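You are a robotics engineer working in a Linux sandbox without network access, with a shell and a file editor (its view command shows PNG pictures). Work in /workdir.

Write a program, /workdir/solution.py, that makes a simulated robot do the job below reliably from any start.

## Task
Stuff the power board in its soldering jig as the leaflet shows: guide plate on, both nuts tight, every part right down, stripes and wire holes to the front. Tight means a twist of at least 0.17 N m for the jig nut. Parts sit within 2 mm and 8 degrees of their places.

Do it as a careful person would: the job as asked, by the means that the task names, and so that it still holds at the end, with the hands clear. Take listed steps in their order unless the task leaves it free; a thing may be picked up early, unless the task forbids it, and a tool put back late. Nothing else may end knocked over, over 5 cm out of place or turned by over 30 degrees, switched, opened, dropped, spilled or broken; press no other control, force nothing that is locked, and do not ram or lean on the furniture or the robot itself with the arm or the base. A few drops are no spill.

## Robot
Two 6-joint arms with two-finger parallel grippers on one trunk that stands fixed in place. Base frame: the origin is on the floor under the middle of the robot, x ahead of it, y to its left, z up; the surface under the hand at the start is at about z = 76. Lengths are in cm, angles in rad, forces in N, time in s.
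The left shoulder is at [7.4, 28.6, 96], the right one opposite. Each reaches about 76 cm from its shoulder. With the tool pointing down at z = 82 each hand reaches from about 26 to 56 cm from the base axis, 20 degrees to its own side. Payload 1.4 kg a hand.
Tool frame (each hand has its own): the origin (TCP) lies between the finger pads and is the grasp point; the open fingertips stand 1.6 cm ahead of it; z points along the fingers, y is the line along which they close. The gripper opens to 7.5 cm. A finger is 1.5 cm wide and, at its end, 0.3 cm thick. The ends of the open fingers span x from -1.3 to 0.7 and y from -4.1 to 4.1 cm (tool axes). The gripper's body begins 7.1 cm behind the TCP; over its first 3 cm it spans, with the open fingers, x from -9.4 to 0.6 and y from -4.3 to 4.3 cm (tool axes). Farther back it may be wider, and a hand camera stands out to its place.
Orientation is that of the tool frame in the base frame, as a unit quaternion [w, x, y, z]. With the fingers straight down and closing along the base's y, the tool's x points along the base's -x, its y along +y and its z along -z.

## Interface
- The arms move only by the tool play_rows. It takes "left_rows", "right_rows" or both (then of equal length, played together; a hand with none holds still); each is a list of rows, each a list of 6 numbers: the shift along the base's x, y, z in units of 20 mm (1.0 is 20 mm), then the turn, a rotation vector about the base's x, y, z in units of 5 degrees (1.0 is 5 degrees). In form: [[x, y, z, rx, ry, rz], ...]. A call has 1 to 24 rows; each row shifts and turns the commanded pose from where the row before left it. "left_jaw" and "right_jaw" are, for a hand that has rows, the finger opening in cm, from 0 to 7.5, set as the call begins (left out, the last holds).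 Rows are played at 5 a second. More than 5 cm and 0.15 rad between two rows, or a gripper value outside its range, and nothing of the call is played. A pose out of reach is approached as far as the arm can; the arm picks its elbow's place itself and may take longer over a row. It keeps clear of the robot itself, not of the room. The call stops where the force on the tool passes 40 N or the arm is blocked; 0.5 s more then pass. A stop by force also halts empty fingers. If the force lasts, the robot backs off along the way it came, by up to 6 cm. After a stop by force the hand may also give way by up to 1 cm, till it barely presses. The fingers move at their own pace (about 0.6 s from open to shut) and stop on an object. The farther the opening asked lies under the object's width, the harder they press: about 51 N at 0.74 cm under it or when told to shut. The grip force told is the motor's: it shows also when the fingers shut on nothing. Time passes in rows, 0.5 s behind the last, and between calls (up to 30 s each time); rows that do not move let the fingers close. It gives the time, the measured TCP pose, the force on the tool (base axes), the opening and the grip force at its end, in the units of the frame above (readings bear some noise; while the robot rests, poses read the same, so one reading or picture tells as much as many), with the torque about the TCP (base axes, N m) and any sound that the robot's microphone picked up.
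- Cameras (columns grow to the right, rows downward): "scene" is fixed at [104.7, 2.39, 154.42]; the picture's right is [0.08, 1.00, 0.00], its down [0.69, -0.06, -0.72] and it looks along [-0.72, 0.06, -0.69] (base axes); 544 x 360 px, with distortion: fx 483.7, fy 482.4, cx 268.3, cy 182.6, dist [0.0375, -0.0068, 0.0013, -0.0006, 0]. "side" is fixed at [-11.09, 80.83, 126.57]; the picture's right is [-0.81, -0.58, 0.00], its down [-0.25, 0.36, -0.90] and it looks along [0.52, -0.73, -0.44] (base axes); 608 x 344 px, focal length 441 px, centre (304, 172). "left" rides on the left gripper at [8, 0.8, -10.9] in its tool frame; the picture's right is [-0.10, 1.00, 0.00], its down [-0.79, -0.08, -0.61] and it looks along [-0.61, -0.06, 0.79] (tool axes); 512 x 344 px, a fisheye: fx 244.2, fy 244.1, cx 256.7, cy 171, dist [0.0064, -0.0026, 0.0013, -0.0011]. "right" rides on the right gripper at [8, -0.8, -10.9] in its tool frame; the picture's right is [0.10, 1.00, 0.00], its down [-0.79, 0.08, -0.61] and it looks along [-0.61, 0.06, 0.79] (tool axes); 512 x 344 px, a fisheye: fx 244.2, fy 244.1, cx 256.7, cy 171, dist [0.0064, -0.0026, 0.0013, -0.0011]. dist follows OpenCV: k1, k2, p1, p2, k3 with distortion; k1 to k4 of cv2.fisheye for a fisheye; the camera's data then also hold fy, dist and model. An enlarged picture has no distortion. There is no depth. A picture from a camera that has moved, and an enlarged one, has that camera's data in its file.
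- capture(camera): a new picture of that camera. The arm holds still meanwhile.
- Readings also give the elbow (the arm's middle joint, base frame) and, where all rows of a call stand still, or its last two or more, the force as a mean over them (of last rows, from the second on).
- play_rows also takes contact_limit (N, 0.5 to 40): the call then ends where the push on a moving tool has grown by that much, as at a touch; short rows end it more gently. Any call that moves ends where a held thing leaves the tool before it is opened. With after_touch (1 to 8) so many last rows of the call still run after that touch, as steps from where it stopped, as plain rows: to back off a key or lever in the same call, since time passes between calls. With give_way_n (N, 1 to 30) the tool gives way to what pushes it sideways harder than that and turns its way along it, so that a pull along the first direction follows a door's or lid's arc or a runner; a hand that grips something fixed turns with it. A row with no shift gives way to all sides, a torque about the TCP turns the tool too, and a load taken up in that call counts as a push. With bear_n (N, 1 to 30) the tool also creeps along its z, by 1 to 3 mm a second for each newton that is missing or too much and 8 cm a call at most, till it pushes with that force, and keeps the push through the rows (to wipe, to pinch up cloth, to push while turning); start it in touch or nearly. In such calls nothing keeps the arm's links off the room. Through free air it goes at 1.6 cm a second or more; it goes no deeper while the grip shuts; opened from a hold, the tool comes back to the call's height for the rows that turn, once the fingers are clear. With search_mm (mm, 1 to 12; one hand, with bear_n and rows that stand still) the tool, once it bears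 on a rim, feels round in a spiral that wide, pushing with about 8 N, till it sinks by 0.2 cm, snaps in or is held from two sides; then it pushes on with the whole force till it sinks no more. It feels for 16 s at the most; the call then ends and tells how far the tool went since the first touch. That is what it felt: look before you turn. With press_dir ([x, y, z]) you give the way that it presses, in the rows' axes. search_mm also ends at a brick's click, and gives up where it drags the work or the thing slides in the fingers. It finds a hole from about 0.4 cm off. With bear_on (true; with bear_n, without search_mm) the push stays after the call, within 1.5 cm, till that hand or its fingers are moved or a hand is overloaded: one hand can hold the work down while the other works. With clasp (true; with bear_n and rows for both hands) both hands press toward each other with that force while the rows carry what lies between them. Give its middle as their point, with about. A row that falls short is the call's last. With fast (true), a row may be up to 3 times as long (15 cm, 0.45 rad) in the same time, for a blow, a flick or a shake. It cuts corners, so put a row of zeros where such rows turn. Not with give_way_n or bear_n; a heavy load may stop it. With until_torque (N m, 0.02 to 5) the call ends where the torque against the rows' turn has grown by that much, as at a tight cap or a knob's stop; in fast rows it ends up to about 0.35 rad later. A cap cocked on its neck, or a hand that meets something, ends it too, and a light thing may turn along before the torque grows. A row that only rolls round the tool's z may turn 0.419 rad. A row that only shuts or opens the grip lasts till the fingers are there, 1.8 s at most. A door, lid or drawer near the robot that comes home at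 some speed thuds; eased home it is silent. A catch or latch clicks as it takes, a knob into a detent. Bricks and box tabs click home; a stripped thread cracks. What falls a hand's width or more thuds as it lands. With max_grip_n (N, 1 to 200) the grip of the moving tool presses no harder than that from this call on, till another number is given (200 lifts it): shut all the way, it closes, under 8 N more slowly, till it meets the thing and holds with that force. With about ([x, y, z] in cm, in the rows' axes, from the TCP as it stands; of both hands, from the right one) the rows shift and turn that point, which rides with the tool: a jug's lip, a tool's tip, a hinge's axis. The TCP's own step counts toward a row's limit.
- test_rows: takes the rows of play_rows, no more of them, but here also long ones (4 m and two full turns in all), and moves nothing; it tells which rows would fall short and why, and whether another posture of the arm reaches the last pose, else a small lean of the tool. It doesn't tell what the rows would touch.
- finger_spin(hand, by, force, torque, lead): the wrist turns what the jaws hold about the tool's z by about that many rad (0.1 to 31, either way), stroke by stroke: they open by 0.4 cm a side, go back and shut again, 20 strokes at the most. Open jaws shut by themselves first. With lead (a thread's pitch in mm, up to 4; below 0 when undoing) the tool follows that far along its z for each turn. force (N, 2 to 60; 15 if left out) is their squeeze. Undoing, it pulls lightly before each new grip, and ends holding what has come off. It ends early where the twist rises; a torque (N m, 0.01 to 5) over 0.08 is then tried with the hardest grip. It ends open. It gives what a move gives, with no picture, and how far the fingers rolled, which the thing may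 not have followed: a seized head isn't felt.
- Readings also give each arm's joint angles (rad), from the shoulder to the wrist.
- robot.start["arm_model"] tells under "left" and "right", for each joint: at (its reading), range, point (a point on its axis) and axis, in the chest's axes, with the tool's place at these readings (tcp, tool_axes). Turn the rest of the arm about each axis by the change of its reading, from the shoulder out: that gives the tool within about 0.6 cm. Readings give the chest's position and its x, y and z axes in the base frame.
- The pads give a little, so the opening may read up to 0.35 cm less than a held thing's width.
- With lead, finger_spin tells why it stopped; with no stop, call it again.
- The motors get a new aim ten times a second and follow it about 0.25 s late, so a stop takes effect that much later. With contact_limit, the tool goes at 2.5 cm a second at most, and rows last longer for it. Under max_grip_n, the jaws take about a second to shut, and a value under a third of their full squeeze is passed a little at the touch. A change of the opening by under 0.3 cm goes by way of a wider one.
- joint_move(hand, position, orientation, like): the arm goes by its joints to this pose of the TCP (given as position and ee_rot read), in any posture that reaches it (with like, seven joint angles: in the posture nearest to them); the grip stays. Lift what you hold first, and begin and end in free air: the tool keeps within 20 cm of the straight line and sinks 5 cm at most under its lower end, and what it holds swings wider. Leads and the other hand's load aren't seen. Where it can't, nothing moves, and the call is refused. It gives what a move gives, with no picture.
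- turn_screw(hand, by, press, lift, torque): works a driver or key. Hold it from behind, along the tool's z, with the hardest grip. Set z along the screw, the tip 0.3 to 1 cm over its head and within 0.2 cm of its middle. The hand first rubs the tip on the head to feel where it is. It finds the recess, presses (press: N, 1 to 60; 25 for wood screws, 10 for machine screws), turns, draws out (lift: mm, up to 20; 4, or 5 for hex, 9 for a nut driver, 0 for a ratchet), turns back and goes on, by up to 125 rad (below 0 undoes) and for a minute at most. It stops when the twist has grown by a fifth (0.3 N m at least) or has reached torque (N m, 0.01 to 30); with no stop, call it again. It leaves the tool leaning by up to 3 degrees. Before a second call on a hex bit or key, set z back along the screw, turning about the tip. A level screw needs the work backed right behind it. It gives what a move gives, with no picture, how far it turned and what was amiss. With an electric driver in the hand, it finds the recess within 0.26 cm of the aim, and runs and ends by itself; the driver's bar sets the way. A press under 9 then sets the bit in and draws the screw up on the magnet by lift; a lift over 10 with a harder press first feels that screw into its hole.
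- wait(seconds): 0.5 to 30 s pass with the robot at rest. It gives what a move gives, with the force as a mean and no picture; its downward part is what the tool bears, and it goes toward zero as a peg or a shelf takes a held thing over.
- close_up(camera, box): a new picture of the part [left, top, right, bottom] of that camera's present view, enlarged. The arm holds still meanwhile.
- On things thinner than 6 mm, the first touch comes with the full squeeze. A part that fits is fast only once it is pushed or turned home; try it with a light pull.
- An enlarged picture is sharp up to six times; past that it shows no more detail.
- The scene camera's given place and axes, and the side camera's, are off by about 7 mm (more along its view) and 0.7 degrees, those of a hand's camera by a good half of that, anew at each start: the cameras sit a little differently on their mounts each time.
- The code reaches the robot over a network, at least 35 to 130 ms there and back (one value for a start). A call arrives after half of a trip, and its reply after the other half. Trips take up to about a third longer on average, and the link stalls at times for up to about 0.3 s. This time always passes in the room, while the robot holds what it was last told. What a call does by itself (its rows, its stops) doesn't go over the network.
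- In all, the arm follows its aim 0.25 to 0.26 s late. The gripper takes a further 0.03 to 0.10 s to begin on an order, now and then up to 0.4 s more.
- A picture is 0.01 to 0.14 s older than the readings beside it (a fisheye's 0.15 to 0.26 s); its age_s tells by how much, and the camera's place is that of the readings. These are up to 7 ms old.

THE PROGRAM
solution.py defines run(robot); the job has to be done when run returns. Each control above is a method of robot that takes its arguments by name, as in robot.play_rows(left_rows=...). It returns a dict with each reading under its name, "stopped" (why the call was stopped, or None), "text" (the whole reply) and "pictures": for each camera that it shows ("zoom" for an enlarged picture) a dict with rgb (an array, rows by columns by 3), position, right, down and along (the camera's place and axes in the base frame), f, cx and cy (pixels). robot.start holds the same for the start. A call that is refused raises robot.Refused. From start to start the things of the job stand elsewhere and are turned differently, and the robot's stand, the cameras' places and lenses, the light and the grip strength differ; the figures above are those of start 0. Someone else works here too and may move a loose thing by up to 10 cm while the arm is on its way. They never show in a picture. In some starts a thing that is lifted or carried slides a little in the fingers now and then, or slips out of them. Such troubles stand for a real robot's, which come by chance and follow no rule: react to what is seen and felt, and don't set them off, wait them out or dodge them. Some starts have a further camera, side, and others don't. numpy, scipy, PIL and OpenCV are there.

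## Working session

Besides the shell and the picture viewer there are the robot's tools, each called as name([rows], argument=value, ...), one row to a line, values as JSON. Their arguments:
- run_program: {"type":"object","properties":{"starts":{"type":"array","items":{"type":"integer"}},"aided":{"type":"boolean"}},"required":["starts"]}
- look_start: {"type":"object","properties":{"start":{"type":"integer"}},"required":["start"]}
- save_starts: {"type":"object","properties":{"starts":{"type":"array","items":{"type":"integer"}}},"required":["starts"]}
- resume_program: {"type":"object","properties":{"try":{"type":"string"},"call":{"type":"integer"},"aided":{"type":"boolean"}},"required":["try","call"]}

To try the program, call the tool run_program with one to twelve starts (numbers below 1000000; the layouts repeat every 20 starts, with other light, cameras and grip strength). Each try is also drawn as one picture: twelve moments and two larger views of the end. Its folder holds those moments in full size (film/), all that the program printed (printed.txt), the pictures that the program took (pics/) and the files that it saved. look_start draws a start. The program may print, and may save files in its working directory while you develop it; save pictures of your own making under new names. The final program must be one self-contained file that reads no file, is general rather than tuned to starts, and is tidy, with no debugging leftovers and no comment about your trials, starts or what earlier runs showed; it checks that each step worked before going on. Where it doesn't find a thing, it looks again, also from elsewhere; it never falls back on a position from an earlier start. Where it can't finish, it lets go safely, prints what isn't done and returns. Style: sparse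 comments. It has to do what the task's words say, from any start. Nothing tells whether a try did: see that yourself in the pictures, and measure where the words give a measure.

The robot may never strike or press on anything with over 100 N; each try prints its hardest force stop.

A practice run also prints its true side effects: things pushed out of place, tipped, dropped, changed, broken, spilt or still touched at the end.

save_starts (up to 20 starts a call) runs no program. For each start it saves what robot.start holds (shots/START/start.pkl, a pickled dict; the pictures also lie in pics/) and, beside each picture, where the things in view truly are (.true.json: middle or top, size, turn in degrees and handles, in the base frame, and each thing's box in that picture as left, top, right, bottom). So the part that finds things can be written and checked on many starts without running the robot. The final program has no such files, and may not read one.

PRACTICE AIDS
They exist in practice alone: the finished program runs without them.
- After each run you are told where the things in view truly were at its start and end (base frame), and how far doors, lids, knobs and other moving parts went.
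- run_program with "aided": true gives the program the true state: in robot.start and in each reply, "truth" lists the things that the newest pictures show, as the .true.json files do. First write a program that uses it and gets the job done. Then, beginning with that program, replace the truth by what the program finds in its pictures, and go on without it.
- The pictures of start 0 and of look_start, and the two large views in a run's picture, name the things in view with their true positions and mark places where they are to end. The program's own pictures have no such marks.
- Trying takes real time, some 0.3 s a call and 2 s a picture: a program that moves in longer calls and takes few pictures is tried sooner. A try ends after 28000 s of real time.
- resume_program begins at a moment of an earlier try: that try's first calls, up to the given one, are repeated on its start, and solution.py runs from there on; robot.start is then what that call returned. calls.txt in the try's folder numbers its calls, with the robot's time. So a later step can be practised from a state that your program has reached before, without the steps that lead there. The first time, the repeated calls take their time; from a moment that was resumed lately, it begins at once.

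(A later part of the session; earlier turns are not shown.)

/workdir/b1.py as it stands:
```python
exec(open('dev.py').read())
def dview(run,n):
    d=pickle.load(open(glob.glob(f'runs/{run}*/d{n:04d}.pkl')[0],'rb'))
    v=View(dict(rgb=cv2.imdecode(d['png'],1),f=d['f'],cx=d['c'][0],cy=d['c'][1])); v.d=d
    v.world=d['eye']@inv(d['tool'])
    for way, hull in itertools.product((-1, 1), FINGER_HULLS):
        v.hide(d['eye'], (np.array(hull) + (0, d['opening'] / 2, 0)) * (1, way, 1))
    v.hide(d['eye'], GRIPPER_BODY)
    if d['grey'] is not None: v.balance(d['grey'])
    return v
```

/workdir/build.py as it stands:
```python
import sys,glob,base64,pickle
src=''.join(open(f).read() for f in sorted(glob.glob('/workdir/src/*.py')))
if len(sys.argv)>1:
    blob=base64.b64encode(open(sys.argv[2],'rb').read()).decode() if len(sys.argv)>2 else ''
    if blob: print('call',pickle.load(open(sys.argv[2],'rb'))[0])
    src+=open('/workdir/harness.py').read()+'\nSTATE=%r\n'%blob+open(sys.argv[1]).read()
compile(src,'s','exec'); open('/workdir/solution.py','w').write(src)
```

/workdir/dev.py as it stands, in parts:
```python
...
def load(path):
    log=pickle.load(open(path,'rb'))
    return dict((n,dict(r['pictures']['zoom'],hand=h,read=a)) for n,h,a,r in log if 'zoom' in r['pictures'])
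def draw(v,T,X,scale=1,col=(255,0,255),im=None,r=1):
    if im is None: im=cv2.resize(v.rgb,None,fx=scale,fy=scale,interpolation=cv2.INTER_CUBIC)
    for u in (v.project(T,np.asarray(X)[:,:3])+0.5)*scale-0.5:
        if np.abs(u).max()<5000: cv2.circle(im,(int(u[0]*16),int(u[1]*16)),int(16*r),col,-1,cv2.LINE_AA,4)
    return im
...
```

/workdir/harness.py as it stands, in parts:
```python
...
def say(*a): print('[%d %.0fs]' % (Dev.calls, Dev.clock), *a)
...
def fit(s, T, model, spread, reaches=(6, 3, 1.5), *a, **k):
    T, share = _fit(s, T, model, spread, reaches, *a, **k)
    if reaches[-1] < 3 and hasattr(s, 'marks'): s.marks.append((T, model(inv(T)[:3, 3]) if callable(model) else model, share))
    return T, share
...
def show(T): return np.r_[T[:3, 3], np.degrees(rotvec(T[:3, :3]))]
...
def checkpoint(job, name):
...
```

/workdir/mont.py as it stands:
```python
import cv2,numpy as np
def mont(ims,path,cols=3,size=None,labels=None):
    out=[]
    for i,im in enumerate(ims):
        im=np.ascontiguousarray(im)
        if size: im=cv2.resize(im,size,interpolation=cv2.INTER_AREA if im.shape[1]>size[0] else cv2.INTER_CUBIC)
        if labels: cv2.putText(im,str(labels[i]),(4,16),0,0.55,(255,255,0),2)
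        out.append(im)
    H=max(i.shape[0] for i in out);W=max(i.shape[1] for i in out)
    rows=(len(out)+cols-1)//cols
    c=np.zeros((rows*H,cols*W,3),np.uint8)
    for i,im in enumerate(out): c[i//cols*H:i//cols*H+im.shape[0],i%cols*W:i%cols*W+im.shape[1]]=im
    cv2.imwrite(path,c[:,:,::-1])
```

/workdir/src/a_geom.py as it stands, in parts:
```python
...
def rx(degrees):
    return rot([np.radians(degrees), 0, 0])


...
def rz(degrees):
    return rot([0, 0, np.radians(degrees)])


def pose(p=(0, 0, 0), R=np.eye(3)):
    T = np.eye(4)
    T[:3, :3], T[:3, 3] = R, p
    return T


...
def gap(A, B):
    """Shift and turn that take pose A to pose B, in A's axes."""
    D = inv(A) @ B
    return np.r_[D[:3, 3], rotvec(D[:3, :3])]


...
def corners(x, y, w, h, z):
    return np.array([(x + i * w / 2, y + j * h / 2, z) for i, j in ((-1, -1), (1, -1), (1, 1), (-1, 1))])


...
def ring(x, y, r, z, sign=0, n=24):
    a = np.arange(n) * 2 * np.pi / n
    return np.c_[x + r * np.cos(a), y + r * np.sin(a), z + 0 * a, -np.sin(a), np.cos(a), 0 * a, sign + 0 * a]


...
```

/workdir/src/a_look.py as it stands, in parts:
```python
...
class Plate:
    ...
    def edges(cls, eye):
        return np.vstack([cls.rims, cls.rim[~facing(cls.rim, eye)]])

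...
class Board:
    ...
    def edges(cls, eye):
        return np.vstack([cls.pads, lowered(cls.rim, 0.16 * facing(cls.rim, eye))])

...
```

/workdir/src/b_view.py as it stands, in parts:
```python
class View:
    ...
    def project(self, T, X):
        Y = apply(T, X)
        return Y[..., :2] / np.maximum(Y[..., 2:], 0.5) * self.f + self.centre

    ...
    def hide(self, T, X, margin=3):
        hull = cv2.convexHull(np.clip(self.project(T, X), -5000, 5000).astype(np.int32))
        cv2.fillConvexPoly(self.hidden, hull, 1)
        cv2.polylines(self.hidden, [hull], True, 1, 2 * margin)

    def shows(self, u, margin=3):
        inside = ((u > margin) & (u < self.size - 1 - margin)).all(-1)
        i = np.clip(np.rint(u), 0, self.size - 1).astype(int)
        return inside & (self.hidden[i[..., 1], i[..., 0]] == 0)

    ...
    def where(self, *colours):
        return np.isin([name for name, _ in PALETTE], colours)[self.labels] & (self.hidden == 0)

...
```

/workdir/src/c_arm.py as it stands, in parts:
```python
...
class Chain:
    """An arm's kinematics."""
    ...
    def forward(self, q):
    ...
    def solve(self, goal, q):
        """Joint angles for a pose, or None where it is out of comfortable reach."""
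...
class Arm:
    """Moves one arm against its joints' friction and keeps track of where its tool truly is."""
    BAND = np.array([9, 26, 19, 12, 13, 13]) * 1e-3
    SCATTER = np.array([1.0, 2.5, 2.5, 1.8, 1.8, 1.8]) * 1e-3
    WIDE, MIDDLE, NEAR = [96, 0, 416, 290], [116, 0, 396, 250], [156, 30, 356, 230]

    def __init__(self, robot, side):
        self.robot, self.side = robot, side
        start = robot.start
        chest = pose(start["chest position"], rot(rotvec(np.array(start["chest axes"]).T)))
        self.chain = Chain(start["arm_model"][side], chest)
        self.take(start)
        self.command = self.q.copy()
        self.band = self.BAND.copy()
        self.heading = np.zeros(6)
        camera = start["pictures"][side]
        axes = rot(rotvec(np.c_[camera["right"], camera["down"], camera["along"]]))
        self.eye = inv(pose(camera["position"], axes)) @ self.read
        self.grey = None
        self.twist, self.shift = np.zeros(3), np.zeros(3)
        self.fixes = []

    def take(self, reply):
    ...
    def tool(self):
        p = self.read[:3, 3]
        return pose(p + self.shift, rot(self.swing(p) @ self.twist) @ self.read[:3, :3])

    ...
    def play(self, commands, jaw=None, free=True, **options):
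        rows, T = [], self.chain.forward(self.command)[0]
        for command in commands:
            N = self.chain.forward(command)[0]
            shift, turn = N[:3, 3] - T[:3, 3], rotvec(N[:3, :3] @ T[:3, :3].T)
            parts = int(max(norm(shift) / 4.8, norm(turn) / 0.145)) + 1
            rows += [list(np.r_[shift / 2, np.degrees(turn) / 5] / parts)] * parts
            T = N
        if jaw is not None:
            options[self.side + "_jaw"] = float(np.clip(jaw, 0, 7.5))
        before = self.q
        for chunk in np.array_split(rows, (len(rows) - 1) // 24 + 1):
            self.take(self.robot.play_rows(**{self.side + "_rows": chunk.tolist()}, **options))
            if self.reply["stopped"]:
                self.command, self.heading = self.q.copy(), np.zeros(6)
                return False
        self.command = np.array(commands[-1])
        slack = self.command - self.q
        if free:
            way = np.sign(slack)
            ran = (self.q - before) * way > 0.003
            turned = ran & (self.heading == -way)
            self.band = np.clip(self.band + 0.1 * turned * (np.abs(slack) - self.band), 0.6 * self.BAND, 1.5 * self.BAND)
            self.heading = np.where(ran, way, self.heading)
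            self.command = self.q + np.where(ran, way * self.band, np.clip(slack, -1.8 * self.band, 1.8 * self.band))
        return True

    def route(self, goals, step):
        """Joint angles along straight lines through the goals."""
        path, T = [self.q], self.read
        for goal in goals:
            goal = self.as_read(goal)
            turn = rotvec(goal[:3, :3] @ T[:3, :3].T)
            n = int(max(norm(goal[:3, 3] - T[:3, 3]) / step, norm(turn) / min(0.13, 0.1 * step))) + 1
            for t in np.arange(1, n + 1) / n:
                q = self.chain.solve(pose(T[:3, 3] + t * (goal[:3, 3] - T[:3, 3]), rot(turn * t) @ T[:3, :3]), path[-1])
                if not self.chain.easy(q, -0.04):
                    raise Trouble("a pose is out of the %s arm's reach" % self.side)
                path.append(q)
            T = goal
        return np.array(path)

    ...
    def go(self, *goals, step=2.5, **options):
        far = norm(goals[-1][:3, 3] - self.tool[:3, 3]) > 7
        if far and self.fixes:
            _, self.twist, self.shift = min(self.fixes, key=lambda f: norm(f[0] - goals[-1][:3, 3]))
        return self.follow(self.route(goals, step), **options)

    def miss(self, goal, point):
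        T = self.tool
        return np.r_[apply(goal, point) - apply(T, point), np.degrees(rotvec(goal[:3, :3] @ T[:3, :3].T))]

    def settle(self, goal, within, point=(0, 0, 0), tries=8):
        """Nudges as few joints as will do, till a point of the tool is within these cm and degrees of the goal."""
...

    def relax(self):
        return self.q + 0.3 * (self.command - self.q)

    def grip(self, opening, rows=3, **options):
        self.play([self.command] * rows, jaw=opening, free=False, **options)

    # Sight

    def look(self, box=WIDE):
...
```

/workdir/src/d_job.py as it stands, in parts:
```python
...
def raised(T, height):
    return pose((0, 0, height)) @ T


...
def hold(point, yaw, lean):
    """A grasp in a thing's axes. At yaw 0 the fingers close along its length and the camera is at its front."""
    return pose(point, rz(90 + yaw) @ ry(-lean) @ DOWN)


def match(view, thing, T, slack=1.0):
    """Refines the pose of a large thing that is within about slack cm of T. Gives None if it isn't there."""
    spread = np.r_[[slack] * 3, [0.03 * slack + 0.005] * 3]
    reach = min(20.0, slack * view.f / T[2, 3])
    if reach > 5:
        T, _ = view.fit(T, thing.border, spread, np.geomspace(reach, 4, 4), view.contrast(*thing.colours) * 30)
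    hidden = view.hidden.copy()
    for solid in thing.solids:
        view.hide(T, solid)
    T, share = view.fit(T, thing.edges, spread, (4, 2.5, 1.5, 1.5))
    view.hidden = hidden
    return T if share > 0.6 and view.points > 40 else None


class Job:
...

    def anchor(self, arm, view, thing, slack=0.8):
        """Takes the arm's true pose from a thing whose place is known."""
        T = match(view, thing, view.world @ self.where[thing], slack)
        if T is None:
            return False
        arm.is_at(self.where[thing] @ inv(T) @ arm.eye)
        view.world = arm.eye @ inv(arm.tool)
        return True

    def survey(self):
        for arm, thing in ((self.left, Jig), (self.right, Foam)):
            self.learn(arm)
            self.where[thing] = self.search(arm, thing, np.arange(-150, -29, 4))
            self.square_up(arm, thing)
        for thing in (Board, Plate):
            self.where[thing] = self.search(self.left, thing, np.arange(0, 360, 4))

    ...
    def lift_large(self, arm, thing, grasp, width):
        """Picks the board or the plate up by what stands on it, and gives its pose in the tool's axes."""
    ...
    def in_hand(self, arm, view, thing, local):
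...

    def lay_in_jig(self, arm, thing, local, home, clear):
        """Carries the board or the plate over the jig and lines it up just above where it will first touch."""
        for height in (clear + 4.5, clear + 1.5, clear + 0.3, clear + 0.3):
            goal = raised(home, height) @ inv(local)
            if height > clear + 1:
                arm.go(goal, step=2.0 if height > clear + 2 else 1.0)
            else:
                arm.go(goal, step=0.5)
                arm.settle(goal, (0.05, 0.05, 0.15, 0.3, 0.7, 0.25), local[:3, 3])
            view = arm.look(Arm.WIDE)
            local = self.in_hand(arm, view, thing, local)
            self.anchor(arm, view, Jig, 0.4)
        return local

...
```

View /workdir/v/a.png

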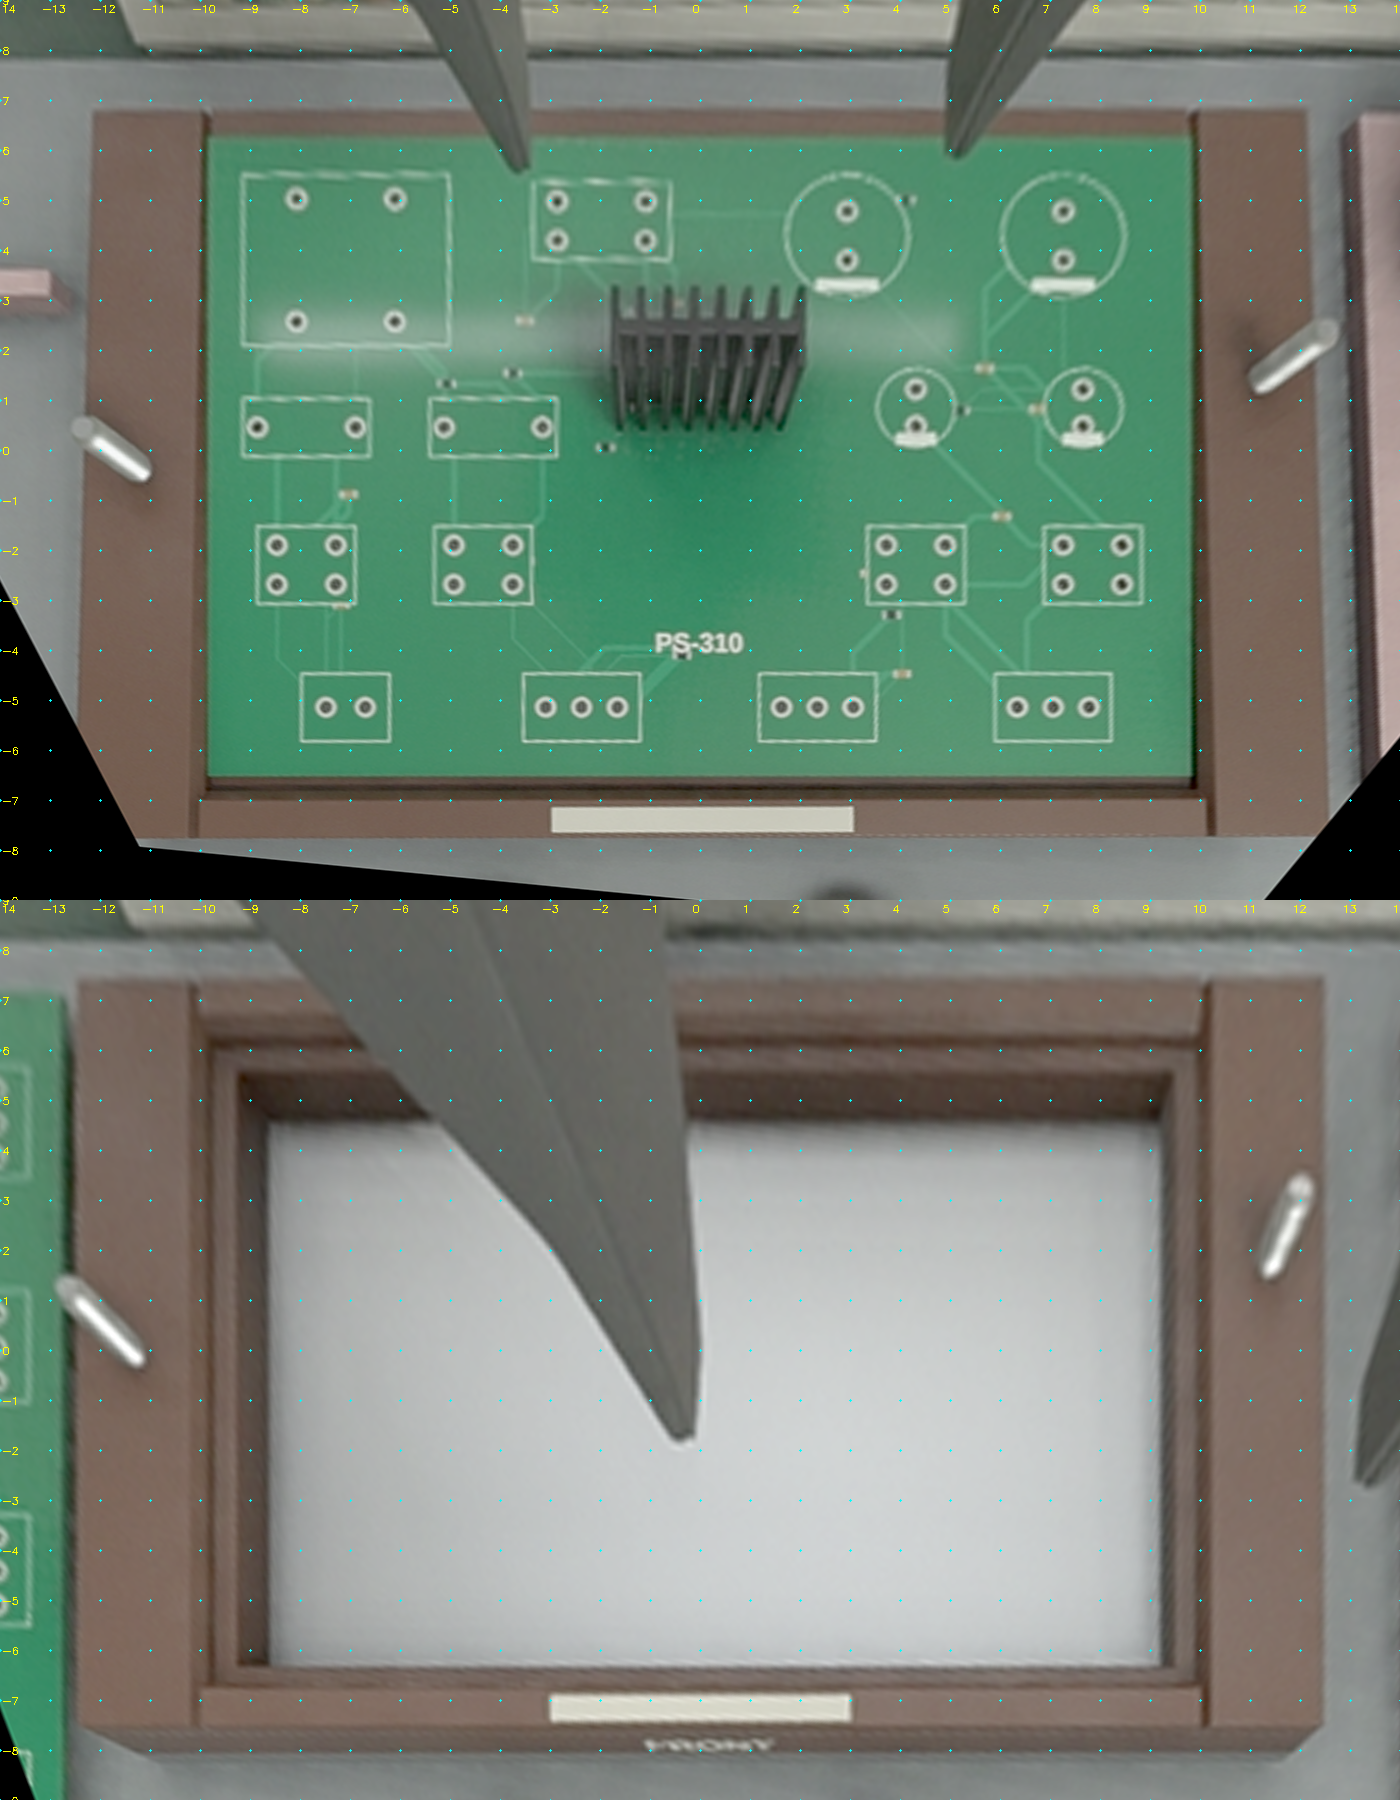

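```bash
cd /workdir && cat > b3.py <<'E'
exec(open('dev.py').read())
np.set_printoptions(precision=0,linewidth=220)
M=pickle.load(open(glob.glob('runs/'+sys.argv[1]+'*/moves.pkl')[0],'rb'))
f=lambda x:' '.join('%5d'%round(v*1e3) for v in x)
for c,side,q,cb,cs,qa,b,free,read,F,who in M:
    if side=='left': print('%3d %-6s %2d'%(c,who,len(cs)),'|dq',f(qa-q),'|slack',f(cs[-1]-qa),'|band',f(b)[:0],'|F',np.round(F))
E
python b3.py 010
```

```text
  1 follow  7 |dq  -478   110    61  -160   -13  -446 |slack    -4    21   -30    -2   -11   -22 |band  |F [-8.  2. -1.]
  3 follow  4 |dq   178   210  -332   122    -5   140 |slack    -2    30   -35    19    -6    26 |band  |F [-10.   6.  -3.]
  5 grip    3 |dq     1     3    -7    10     2     5 |slack    -3    23   -12     3   -15     9 |band  |F [-9.  6. -3.]
  6 follow  4 |dq   188    84  -162    29    41   195 |slack    -4    30   -20     6    10    13 |band  |F [-9.  8. -3.]
  8 follow  6 |dq  -314  -205   494  -256   -40  -291 |slack    -3   -31    18    -8   -18   -18 |band  |F [ 6. -3. -0.]
 10 follow  4 |dq   233   213  -354   137   -11   199 |slack    -9    12     6     5    -8    20 |band  |F [-9.  6. -3.]
 21 follow  3 |dq    78     3  -182   123    42   147 |slack    -6    20    19     6    10    21 |band  |F [-9.  9. -4.]
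 23 follow  5 |dq   -13  -414   645  -187   -32     5 |slack   -21   -19    40   -15   -19   -25 |band  |F [ 5. -6.  3.]
 25 follow  2 |dq   -13   -10    43   -28   -10    -1 |slack    -9   -27    20   -13   -12   -25 |band  |F [ 5. -5.  1.]
 27 follow  4 |dq     9   416  -647   196    37     2 |slack    11    28   -22    25    15   -16 |band  |F [-9.  8. -3.]
 29 follow  6 |dq  -358  -322   509  -146   -28  -339 |slack    -1   -27    26   -28   -20   -29 |band  |F [ 8. -4.  2.]
 31 follow  5 |dq  -158  -392   473  -101    -6  -182 |slack   -24    -2     9   -17   -15   -30 |band  |F [ 5. -2.  3.]
 33 follow 14 |dq  -243   550  -371  -156   116  1292 |slack    -9    11    -4    10    16    30 |band  |F [-9. -2.  0.]
 35 follow  4 |dq   -21     3   121  -130     7    17 |slack    -6    31     2   -13    18     9 |band  |F [ 0. -1.  4.]
 37 follow  4 |dq     4    55    14   -79     5   -27 |slack     6    15    24   -13    14    -8 |band  |F [1. 1. 3.]
 38 settle  2 |dq    -6    -2    -1    12     1    13 |slack    -5   -26     9    12     6    13 |band  |F [ 6.  1. -2.]
 39 settle  2 |dq     7    -2     4   -18     0    -7 |slack     5   -11     1     0     3   -12 |band  |F [ 5.  1. -1.]
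 40 settle  2 |dq    -7     1    -2     9    -2     6 |slack    -3    -6    10    15     4    14 |band  |F [ 2. -1. -2.]
 41 settle  2 |dq     8     1    -1     4     2     0 |slack     3    -4     6    13     0   -18 |band  |F [ 0.  0. -1.]
 42 grip    3 |dq     0     0     0     2    -1    -3 |slack     7    -4     6    13     1   -15 |band  |F [3. 1. 1.]
 43 follow  7 |dq     0   -95  -149   231     0    -1 |slack     7   -36     3    20     1   -14 |band  |F [-1. -0. -5.]
 44 follow 14 |dq   526   390  -679   216  -102 -1038 |slack    24     0    57   -26    14    -4 |band  |F [-13.   5.  -4.]
 46 follow  6 |dq     8     1   121  -118     3     3 |slack    11    26    45   -44    39    15 |band  |F [ 3. -1.  2.]
 48 follow  5 |dq    -5    -8   102  -101     3     1 |slack    -6   -29     7   -13    13    14 |band  |F [10. -5. -3.]
 49 settle  2 |dq     5   -11     1    -2    -3    -1 |slack     3   -24     8   -18    10     8 |band  |F [ 6. -2. -3.]
 50 settle  2 |dq    -5     0     1    -9     1     1 |slack    -6   -11     3   -12     4     3 |band  |F [ 1. -1. -3.]
 51 settle  2 |dq     1     1    -2    25    -2    -1 |slack    -4    -6     3    -2     4     3 |band  |F [ 0. -1. -3.]
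 52 settle  2 |dq     1    -1     4    -6     2     1 |slack    -3    -2    -2   -28     0     0 |band  |F [-2.  1. -2.]
 53 settle  2 |dq     0     1    -4   -16     2     0 |slack    -2    -2     3   -16    15     0 |band  |F [ 1.  0. -2.]
 54 settle  2 |dq     0    -2     3     7    -2    -2 |slack    -1     1    -1    15     9     2 |band  |F [ 3. -1. -2.]
 55 settle  2 |dq     0     0     1   -14     0     2 |slack     0     1    -2    -7     5    -1 |band  |F [ 1. -1. -2.]
 56 settle  2 |dq    -2     1    -2    15     0    -1 |slack     1     0     1    11    17     1 |band  |F [ 6. -4. -1.]
 58 follow  2 |dq    -7   -15    27   -28     2    -9 |slack    -5   -21    15   -12    12    -9 |band  |F [10. -6. -2.]
 59 settle  2 |dq     6    -1     3     3    -1    14 |slack     2   -11     5    14     8     7 |band  |F [12. -5. -2.]
 60 settle  2 |dq    -6     0    10   -14    -1    -6 |slack    -4    -5    -7    -5     5   -15 |band  |F [12. -5. -2.]
 61 settle  2 |dq     5   -11     0     0    -1    -3 |slack     2   -15    -3    -7     3   -14 |band  |F [ 6. -4. -3.]
 62 settle  2 |dq    -6     2     2    -2    -1    -2 |slack    -4    29    -3    -1     3    -5 |band  |F [-3. -0. -0.]
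 63 settle  2 |dq     4     0    -1    13     3     3 |slack     5    14    -1     5    17    14 |band  |F [ 0.  0. -0.]
 64 settle  2 |dq     0     1    -3     3     6     0 |slack     3     6     3   -24    11     7 |band  |F [-5.  2. -2.]
 65 settle  2 |dq    -1     0     0    -7   -10     0 |slack     2     3     1   -24    -7     4 |band  |F [-5.  2. -2.]
 66 settle  2 |dq     0    -3     4    -8     8    -1 |slack     2     4    -3     1    11     3 |band  |F [ 1. -0. -2.]
 68 follow  6 |dq     0     8    20   -33    -6     1 |slack     2    42     7    -6   -11     3 |band  |F [-4.  1.  3.]
 70 grip    3 |dq    -1     7    -4     3    -5     0 |slack     3    35    11    -9    -5     4 |band  |F [-5.  2.  2.]
 71 follow  6 |dq     1   -33  -144   167     2    -1 |slack     1   -30    -1    15    -8     5 |band  |F [-1. -0. -4.]
 73 follow 16 |dq  -826  -184   383   -69     5   737 |slack    -2    34    -7     1   -22    20 |band  |F [-9. -4. -1.]
 75 follow  4 |dq    -9    46    40   -81     0     0 |slack   -14    27    32   -24   -26   -19 |band  |F [ 0. -1.  2.]
 77 follow  5 |dq   -12    30    73   -97     0    -9 |slack    -5    33    -6    -3   -19   -20 |band  |F [-2. -2.  2.]
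 78 settle  2 |dq     0     2    -5     4    -7    -3 |slack    -2    10   -21   -12   -19   -15 |band  |F [-6. -4. -0.]
 79 settle  2 |dq     0    -3     4    -9     1     0 |slack    -1     8   -13   -18    -8    -7 |band  |F [ 0. -1.  2.]
 80 settle  2 |dq     0     0     2    -7    -2    -4 |slack    -1     4    -8   -15   -14   -12 |band  |F [ 2. -1. -0.]
 81 grip    3 |dq     0     0     0     0     0     0 |slack    -1     4    -8   -15   -14   -14 |band  |F [ 0. -1. -0.]
 82 follow  7 |dq     3   -85  -107   228    -1     1 |slack    -3   -34   -41    14   -13   -16 |band  |F [-1. -0. -5.]
 83 follow 18 |dq   844   142  -361   166   -60  -724 |slack    12    18     9    -8    -3    -9 |band  |F [-12.   4.  -4.]
 85 follow  4 |dq    26  -129   311  -265    52    21 |slack    11   -22    24   -23    10    14 |band  |F [10. -3. -1.]
 87 follow  6 |dq   -12   111  -127    76   -45   -22 |slack    -6    37   -23    13   -11   -10 |band  |F [-10.   3.  -2.]
 88 settle  2 |dq     0     1     0   -19     4     5 |slack    -3    34    -9    -5    12    14 |band  |F [-4.  1.  0.]
 89 settle  2 |dq     0     8    -1    11     0    -2 |slack    -2    35    -3    15     6     9 |band  |F [-2.  0.  1.]
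 90 settle  2 |dq     0     5     1     0    -1     2 |slack    -1    22    -3     7     4    15 |band  |F [-3.  1.  0.]
 91 settle  2 |dq     1    -1     0    -1     1    -1 |slack    -1   -28    -2     5     1     8 |band  |F [ 5. -2. -3.]
 93 follow  2 |dq    -5    33   -53    52    -2     0 |slack    -5    23   -18     6     1    17 |band  |F [-11.   4.  -2.]
 94 settle  2 |dq    -1     1    -2    -5    -2     2 |slack    -2    11    -7   -19   -14    18 |band  |F [-5.  2. -1.]
 95 settle  2 |dq     0    -1     0    -4     0     0 |slack    -1     6    -3   -14    -7     9 |band  |F [-1. -0.  1.]
 97 follow  9 |dq     0    -3    28   -27    -4     2 |slack    -9    58    31   -56   -15     5 |band  |F [ 3. -2. 11.]
 99 grip    3 |dq     0    17     6   -28    -2     0 |slack    -9    42    25   -28   -13     5 |band  |F [-1. -1.  7.]
100 follow  6 |dq    -2   -31  -145   173    -3    -2 |slack    -4   -33    -4    12   -10     7 |band  |F [-1. -0. -3.]
```

```bash
cd /workdir && cat > b3.py <<'E'
exec(open('dev.py').read())
np.set_printoptions(precision=0,linewidth=220)
run=glob.glob('runs/'+sys.argv[1]+'*')[0]
M=pickle.load(open(run+'/moves.pkl','rb'))
st=pickle.load(open(run+'/cp_survey.pkl','rb'))[1]
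ch=Chain.__new__(Chain); vars(ch).update(st['left']['chain'])
f=lambda x:' '.join('%4d'%round(v*1e3) for v in x)
C=None
for c,side,q,cb,cs,qa,b,free,read,F,who in M:
    if side!='left': continue
    if C is None: C=ch.forward(cb)[0]; qc=cb
    A,B=ch.forward(cb)[0],ch.forward(cs[-1])[0]
    C=pose(C[:3,3]+B[:3,3]-A[:3,3],B[:3,:3]@A[:3,:3].T@C[:3,:3])
    q2=ch.solve(C,qa)
    print('%3d %-6s %2d'%(c,who,len(cs)),'|dc',f(q2-qc),'|dq',f(qa-q),'|slack',f(q2-qa)); qc=q2
E
python b3.py 010 | sed -n '12,200p'; sed -n 1,12p runs/010_start0/calls.txt | cut -c1-300
```

```text
 31 follow  5 |dc -171 -371  462 -101   -7 -192 |dq -158 -392  473 -101   -6 -182 |slack  -11  -10   10  -16  -17  -27
 33 follow 14 |dc -242  583 -398 -130  145 1339 |dq -243  550 -371 -156  116 1292 |slack  -10   22  -18   10   11   20
 35 follow  4 |dc  -18   11  142 -153   10    8 |dq  -21    3  121 -130    7   17 |slack   -8   30    3  -13   15   11
 37 follow  4 |dc   19   47   21  -77    4  -53 |dq    4   55   14  -79    5  -27 |slack    6   21   10  -11   14  -14
 38 settle  2 |dc  -18  -51   -9   38   -7   43 |dq   -6   -2   -1   12    1   13 |slack   -6  -27    2   15    6   15
 39 settle  2 |dc   20   13   -4  -32   -3  -36 |dq    7   -2    4  -18    0   -7 |slack    7  -12   -6    1    3  -13
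 40 settle  2 |dc  -17    5   -9   25   -1   36 |dq   -7    1   -2    9   -2    6 |slack   -3   -8  -14   16    4   17
 41 settle  2 |dc   17    3   -5    3   -3  -35 |dq    8    1   -1    4    2    0 |slack    6   -5  -18   15    0  -17
 42 grip    3 |dc    0    0    0    0    0    0 |dq    0    0    0    2   -1   -3 |slack    6   -5  -18   13    1  -15
 43 follow  7 |dc    0 -120 -159  238    0    0 |dq    0  -95 -149  231    0   -1 |slack    6  -30  -28   20    1  -14
 44 follow 14 |dc  526  440 -670  210 -117 -1042 |dq  526  390 -679  216 -102 -1038 |slack    6   20  -19   14  -14  -18
 46 follow  6 |dc   12   -6  155 -145   29   33 |dq    8    1  121 -118    3    3 |slack   10   13   15  -14   11   12
 48 follow  5 |dc  -17  -63   92  -96    2    1 |dq   -5   -8  102 -101    3    1 |slack   -2  -42    5   -9   10   12
 49 settle  2 |dc   15  -11  -10   -2   -7   -7 |dq    5  -11    1   -2   -3   -1 |slack    8  -42   -6   -9    5    5
 50 settle  2 |dc  -17   11   -3   -3   -5   -4 |dq   -5    0    1   -9    1    1 |slack   -5  -31   -9   -4   -1    0
 51 settle  2 |dc    3    5   -2   41   -2   -1 |dq    1    1   -2   25   -2   -1 |slack   -2  -26   -9   13   -1    0
 52 settle  2 |dc    2    3   -1  -34   -2   -1 |dq    1   -1    4   -6    2    1 |slack   -2  -22  -14  -15   -5   -3
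 53 settle  2 |dc    2    1    2  -15   17    0 |dq    0    1   -4  -16    2    0 |slack    0  -22   -8  -14   10   -3
 54 settle  2 |dc    1    1   -2   41   -8    0 |dq    0   -2    3    7   -2   -2 |slack    1  -19  -13   20    5   -1
 55 settle  2 |dc    0    0    1  -40   -5   -1 |dq    0    0    1  -14    0    2 |slack    1  -19  -13   -6    0   -3
 56 settle  2 |dc    0    0    0   42   12    0 |dq   -2    1   -2   15    0   -1 |slack    3  -20  -11   22   12   -2
 58 follow  2 |dc  -13  -36   41  -56   -2  -19 |dq   -7  -15   27  -28    2   -9 |slack   -3  -41    3   -6    7  -12
 59 settle  2 |dc   15   11   -8   33   -6   35 |dq    6   -1    3    3   -1   14 |slack    5  -29   -8   24    3    9
 60 settle  2 |dc  -16    5   -2  -35   -5  -34 |dq   -6    0   10  -14   -1   -6 |slack   -5  -23  -20    3   -1  -19
 61 settle  2 |dc   12  -20    2    8   -2   -3 |dq    5  -11    0    0   -1   -3 |slack    2  -32  -18   12   -2  -19
 62 settle  2 |dc  -15   52    5    2   -1    7 |dq   -6    2    2   -2   -1   -2 |slack   -7   18  -14   16   -2  -11
 63 settle  2 |dc   14  -14    1   20   18   22 |dq    4    0   -1   13    3    3 |slack    3    3  -12   22   12    8
 64 settle  2 |dc   -3   -7    0  -34    3   -7 |dq    0    1   -3    3    6    0 |slack    1   -4   -9  -15    9    1
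 65 settle  2 |dc   -1   -3   -2   -7  -32   -3 |dq   -1    0    0   -7  -10    0 |slack    0   -7  -11  -15  -13   -1
 66 settle  2 |dc   -1   -1   -1    7   32   -3 |dq    0   -3    4   -8    8   -1 |slack    0   -6  -15    1   12   -3
 68 follow  6 |dc    1   43   33  -41  -30    2 |dq    0    8   20  -33   -6    1 |slack    0   30   -2   -8  -12   -2
 70 grip    3 |dc    0    0    0    0    0    0 |dq   -1    7   -4    3   -5    0 |slack    1   22    2  -11   -7   -2
 71 follow  6 |dc    0  -90 -169  197    0    0 |dq    1  -33 -144  167    2   -1 |slack   -1  -34  -23   19   -9   -1
 73 follow 16 |dc -822 -129  389  -75    1  760 |dq -826 -184  383  -69    5  737 |slack    3   22  -18   13  -13   22
 75 follow  4 |dc  -17   35   84 -108   -3  -33 |dq   -9   46   40  -81    0    0 |slack   -5   11   26  -14  -17  -11
 77 follow  5 |dc  -11   39   51  -86    4  -10 |dq  -12   30   73  -97    0   -9 |slack   -5   20    5   -3  -12  -12
 78 settle  2 |dc    3  -12  -20    8   -7   -4 |dq    0    2   -5    4   -7   -3 |slack   -2    6  -10    1  -12  -13
 79 settle  2 |dc    1   -5    9  -15    7    7 |dq    0   -3    4   -9    1    0 |slack    0    4   -6   -5   -6   -6
 80 settle  2 |dc    1   -4    6   -6   -8   -9 |dq    0    0    2   -7   -2   -4 |slack    0    1   -1   -5  -12  -11
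 81 grip    3 |dc    0    0    0    0    0    0 |dq    0    0    0    0    0    0 |slack    0    1   -1   -5  -12  -11
 82 follow  7 |dc    0 -124 -140  257    0    0 |dq    3  -85 -107  228   -1    1 |slack   -2  -38  -34   25  -11  -12
 83 follow 18 |dc  847  187 -336  146  -65 -729 |dq  844  142 -361  166  -60 -724 |slack    1    7   -9    5  -16  -17
 85 follow  4 |dc   30 -179  332 -283   77   48 |dq   26 -129  311 -265   52   21 |slack    5  -44   12  -13    9   10
 87 follow  6 |dc  -24  169 -164  102  -72  -45 |dq  -12  111 -127   76  -45  -22 |slack   -7   15  -25   13  -17  -12
 88 settle  2 |dc    3   10   10  -40   30   32 |dq    0    1    0  -19    4    5 |slack   -4   23  -14   -8    9   15
 89 settle  2 |dc    2    9    5   41   -7   -7 |dq    0    8   -1   11    0   -2 |slack   -2   24   -8   22    2   10
 90 settle  2 |dc    1    3    2   -7   -3    7 |dq    0    5    1    0   -1    2 |slack   -2   22   -8   14   -1   16
 91 settle  2 |dc    1  -53    0   -3   -2   -7 |dq    1   -1    0   -1    1   -1 |slack   -2  -30   -8   12   -4    9
 93 follow  2 |dc   -8   83  -68   53   -2    9 |dq   -5   33  -53   52   -2    0 |slack   -6   20  -23   13   -3   18
 94 settle  2 |dc    3  -12    9  -39  -17    2 |dq   -1    1   -2   -5   -2    2 |slack   -2    6  -11  -22  -18   19
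 95 settle  2 |dc    1   -5    3   -3    7   -9 |dq    0   -1    0   -4    0    0 |slack   -1    1   -7  -21  -11   10
 97 follow  9 |dc   -7   48   64  -68  -12   -1 |dq    0   -3   28  -27   -4    2 |slack   -9   52   29  -63  -19    6
 99 grip    3 |dc    0    0    0    0    0    0 |dq    0   17    6  -28   -2    0 |slack   -9   35   23  -34  -17    6
100 follow  6 |dc    3 -102 -180  215    0    0 |dq   -2  -31 -145  173   -3   -2 |slack   -3  -36  -12    8  -15    9
1 2.0 s play_rows
2 2.1 s close_up
3 3.8 s play_rows
4 4.0 s close_up
5 5.7 s play_rows
6 7.2 s play_rows
7 7.3 s close_up
8 9.7 s play_rows
9 9.8 s close_up
10 11.4 s play_rows
11 11.6 s close_up
12 13.3 s play_rows
```

```bash
cd /workdir && python - <<'E'
import re
s=open('src/c_arm.py').read()
s=s.replace('''    BAND = np.array([9, 26, 19, 12, 13, 13]) * 1e-3
''','''    BAND = np.array([7, 27, 17, 13, 13, 14]) * 1e-3
''')
s=s.replace('''        self.band = self.BAND.copy()
        self.heading = np.zeros(6)
''','''        self.band = self.BAND.copy()
        self.variance = np.array([np.diag([0.01, 0.15 * band]) ** 2 for band in self.band])
''')
a=s.index("        before = self.q\n"); b=s.index("    def route(")
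s=s[:a]+'''        before = self.q
        for chunk in np.array_split(rows, (len(rows) - 1) // 24 + 1):
            self.take(self.robot.play_rows(**{self.side + "_rows": chunk.tolist()}, **options))
            if self.reply["stopped"]:
                self.forget_slack()
                return False
        self.command = np.array(commands[-1])
        self.variance[:, 0, 0] += (norm(self.q - before) * 0.01) ** 2 + 1e-6
        if free:
            self.learn_slack(self.q - before)
        return True

    def learn_slack(self, travel):
        """A Kalman filter for the middle and the width of each joint's dead band."""
        slack = self.command - self.q
        way = np.sign(slack)
        ran = travel * way > 0.003
        H = np.c_[np.ones(6), way]
        PH = np.einsum("jab,jb->ja", self.variance, H)
        gain = PH * (ran / ((PH * H).sum(1) + (2.2 * self.SCATTER) ** 2 + (0.012 * travel) ** 2))[:, None]
        middle, width = gain.T * (slack - way * self.band)
        self.variance -= gain[:, :, None] * PH[:, None]
        self.variance[:, 1, 1] += (0.01 * self.BAND) ** 2
        self.band = np.clip(self.band + width, 0.6 * self.BAND, 1.6 * self.BAND)
        self.command = self.q + np.clip(slack - middle, -2 * self.band, 2 * self.band)

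    def forget_slack(self):
        self.command = self.q.copy()
        self.variance[:, 0, 0] += self.band ** 2

'''+s[b:]
s=s.replace('''    def relax(self):
        return self.q + 0.3 * (self.command - self.q)

''','')
s=s.replace('''        self.play([self.command] * rows, jaw=opening, free=False, **options)
''','''        self.play([self.command] * rows, jaw=opening, free=False, **options)
        self.variance[:, 0, 0] += 0.003 ** 2
''')
open('src/c_arm.py','w').write(s)
E
cat > b2.py <<'E'
exec(open('b1.py').read())
J=pose((46.39,9.74,79.4),rz(-91.17))
ims=[]
for n in (84,86,92,96):
    v=dview('010',n)
    P=v.d['marks'][0][0]
    keep=v.hidden.copy()
    v.hide(P,Plate.rim[:,:3],3)
    for x,y,w,h,r in Plate.openings:
        ms=[]
        for z in (0,-0.4):
            m=np.zeros_like(keep); X=ring(x,y,w/2-0.08,z)[:,:3] if r else corners(x,y,w-0.16,h-0.16,z)
            cv2.fillConvexPoly(m,np.rint(v.project(P,X)).astype(np.int32),1); ms.append(m)
        v.hidden[(ms[0]&ms[1])>0]=0
    v.hidden|=keep
    v.hide(P,Plate.solids[0])
    B=v.world@J@pose((0,0.25,-0.05),rx(2.3))
    v.hide(B,Board.solids[0])
    T,share=v.fit(B,Board.edges,(.4,.4,.4,.01,.01,.01),(6,4,2.5,1.5,1.5))
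    print(n,share,v.points,v.doubt,gap(T,P)*[1,1,1,57,57,57], gap(B,T)*[1,1,1,57,57,57])
    im=(255*(v.rgb/255)**0.55).astype(np.uint8); im=cv2.resize(im,None,fx=1.6,fy=1.6,interpolation=cv2.INTER_CUBIC)
    e=Board.edges(inv(T)[:3,3]); e=e[v.shows(v.project(T,e[:,:3]))]
    ims.append(draw(v,T,e,1.6,im=im,r=0.5)[150:600])
mont(ims,'v/a.png',2)
E
python b2.py
```

```text
84 0.44666666666666666 67 [0.022 0.009 0.036 0.006 0.006 0.002] [-0.044  0.027  7.022 -3.853 -0.297  0.968] [-0.058  0.197  0.209  1.125 -0.162 -0.808]
86 0.5736434108527132 74 [0.028 0.009 0.025 0.005 0.005 0.001] [-0.299  0.003  4.448 -2.328 -0.035  0.369] [ 0.032  0.029 -0.495  0.087  0.225 -0.124]
92 0.40540540540540543 45 [0.016 0.016 0.022 0.004 0.003 0.002] [ 0.114 -0.691  2.532 -1.936  0.097  0.228] [-0.099  0.491 -0.104 -0.288 -0.015 -0.392]
96 0.8129496402877698 113 [0.02  0.009 0.022 0.005 0.004 0.001] [ 0.117 -0.223  2.911 -1.951 -0.304  0.005] [-0.136  0.093 -0.402 -0.412  0.193 -0.023]
```

View /workdir/v/a.png

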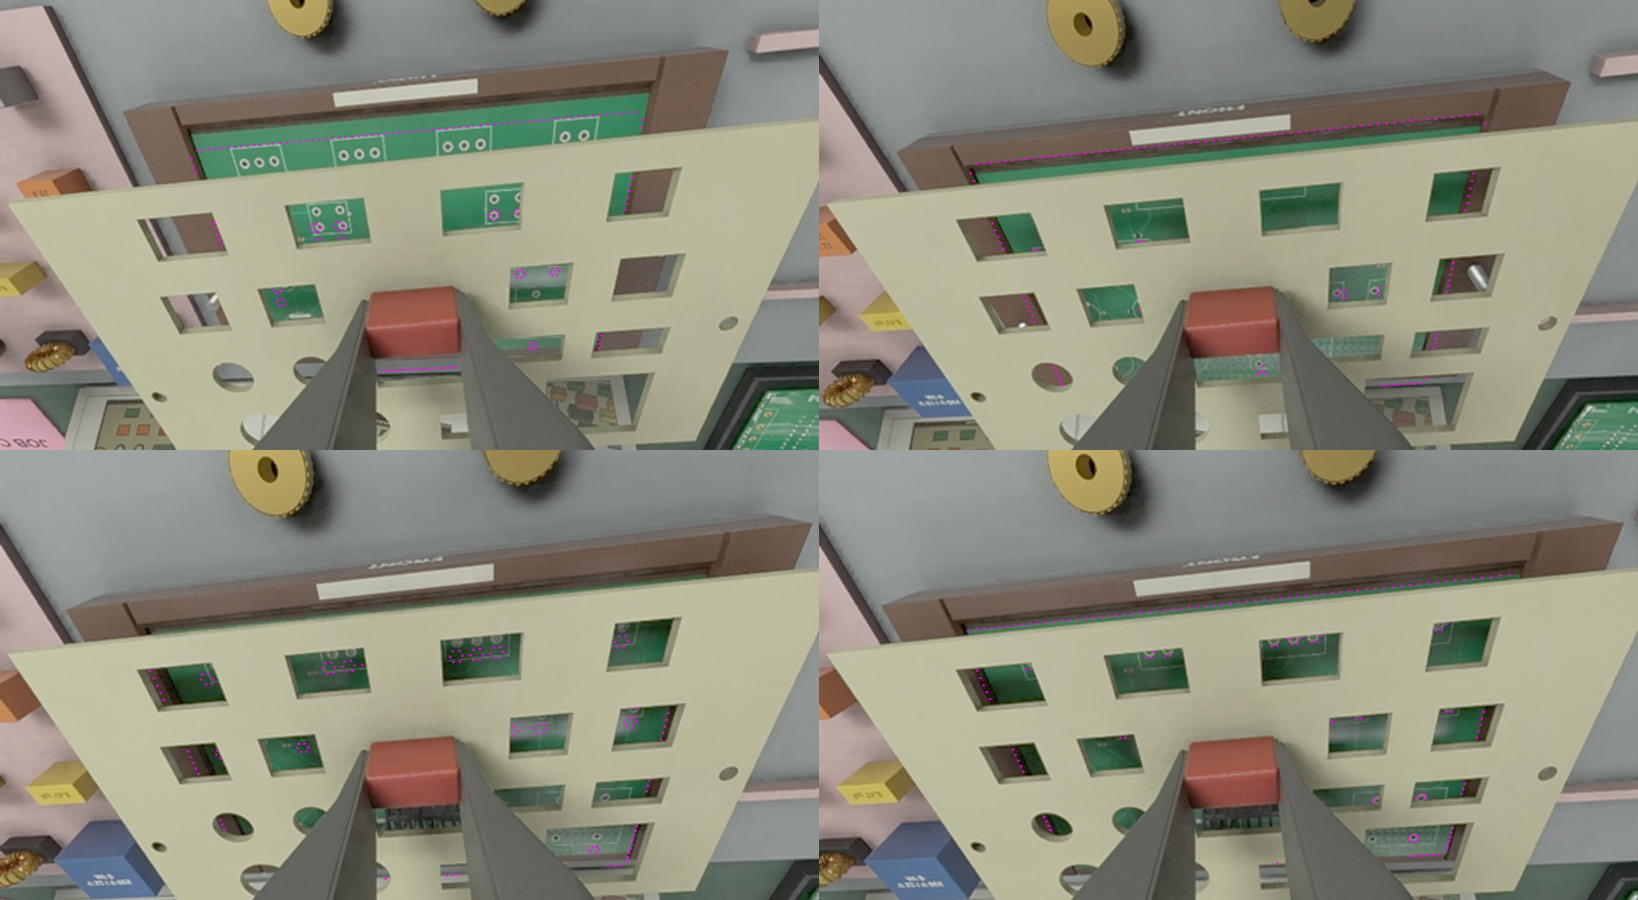

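```bash
cd /workdir && python - <<'E'
s=open('src/d_job.py').read()
s=s.replace('''def match(view, thing, T, slack=1.0):
    """Refines the pose of a large thing that is within about slack cm of T. Gives None if it isn't there."""
    spread = np.r_[[slack] * 3, [0.03 * slack + 0.005] * 3]
''','''def match(view, thing, T, slack=1.0, tilt=None):
    """Refines the pose of a large thing that is within about slack cm of T. Gives None if it isn't there."""
    turn = 0.03 * slack + 0.005
    spread = np.r_[[slack] * 3, [tilt or turn] * 2, turn]
''')
s=s.replace('''    def anchor(self, arm, view, thing, slack=0.8):
        """Takes the arm's true pose from a thing whose place is known."""
        T = match(view, thing, view.world @ self.where[thing], slack)
''','''    def anchor(self, arm, view, thing, slack=0.8, tilt=None):
        """Takes the arm's true pose from a thing whose place is known."""
        T = match(view, thing, view.world @ self.where[thing], slack, tilt)
''')
a=s.index("    def lay_in_jig(")
s=s[:a]+'''    def line_up(self, arm, thing, local, hover, within):
        """Carries the board or the plate over the jig and lines it up just above where it will first touch."""
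        for height in (4.5, 1.2, 0, 0, 0):
            goal = raised(hover, height) @ inv(local)
            arm.go(goal, step=max(0.5, 0.5 * height))
            if height == 0:
                arm.settle(goal, within, local[:3, 3], 5)
            view = arm.look()
            local = self.in_hand(arm, view, thing, local)
            self.anchor(arm, view, Jig, 0.5, 0.001)
            if (np.abs(arm.miss(hover @ inv(local), local[:3, 3])) < 1.3 * np.array(within)).all():
                break
        return local

    def seat_board(self):
        arm = self.left
        local = self.lift_large(arm, Board, hold((0, 1.2, 2.7), 0, 6), 3.4)
        home = raised(self.where[Jig], -0.3)
        tipped = lambda y, z, angle: home @ pose((0, y - 6.5, z), rx(angle)) @ pose((0, 6.5, 0))
        local = self.line_up(arm, Board, local, tipped(0.3, 0.8, 2.5), (0.15, 0.08, 0.2, 0.5, 0.8, 0.4))
        for goal in (tipped(0.3, -0.2, 2.5), tipped(-0.8, -0.3, 2.0), tipped(-0.5, -0.6, -1)):
            arm.go(goal @ inv(local), step=0.3, free=False)
            say('board', gap(home, arm.tool @ local) * [1, 1, 1, 57, 57, 57])
            arm.look()
        arm.go(home @ inv(local), step=0.5, free=False)
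        arm.grip(5.5)
        arm.go(raised(arm.tool, 5), step=1.2)
        view = arm.look()
        B = match(view, Board, view.world @ home, 0.8)
        J = match(view, Jig, B @ pose((0, 0, 0.3)), 0.3)
        say('board in jig', gap(J, B) * [1, 1, 1, 57, 57, 57])
        self.where[Board] = home
        self.anchor(arm, view, Board)

    def fit_plate(self):
        arm = self.left
        local = self.lift_large(arm, Plate, hold((0, -2.0, 2.3), 0, 0), 3.0)
        home = raised(self.where[Jig], 0.4)
        local = self.line_up(arm, Plate, local, raised(home, 2.1), (0.06, 0.06, 0.15, 0.4, 0.8, 0.25))
        return local, home
'''
open('src/d_job.py','w').write(s)
E
cat > s1.py <<'E'
def script(job):
    job.survey(); say({k.name:show(T) for k,T in job.where.items()}); checkpoint(job,'survey')
    job.seat_board(); checkpoint(job,'board')
    job.local,job.home=local,home=job.fit_plate(); checkpoint(job,'hover')
    arm=job.left
    st=lambda n: say(n,gap(home,arm.tool@local)*[1,1,1,57,57,57],arm.reply['left_ft_force'])
    st('hover')
    arm.go(raised(home,1.2)@inv(local),step=0.25,free=False); st('down')
    arm.look()
    if (arm.tool@local)[2,3]-home[2,3]>1.45:
        arm.take(job.robot.play_rows(left_rows=[[0]*6]*3,bear_n=6,search_mm=4)); arm.forget_slack(); st('search')
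        arm.look()
    arm.go(raised(home,-0.5)@inv(local),step=0.3,free=False); st('down')
    arm.look()
    arm.go(raised(arm.tool,0),step=0.3,free=False)
    arm.grip(5.0)
    arm.go(raised(arm.tool,5),step=1.2); arm.look(); checkpoint(job,'plate')
E
python build.py s1.py
```

```text
(no output)
```

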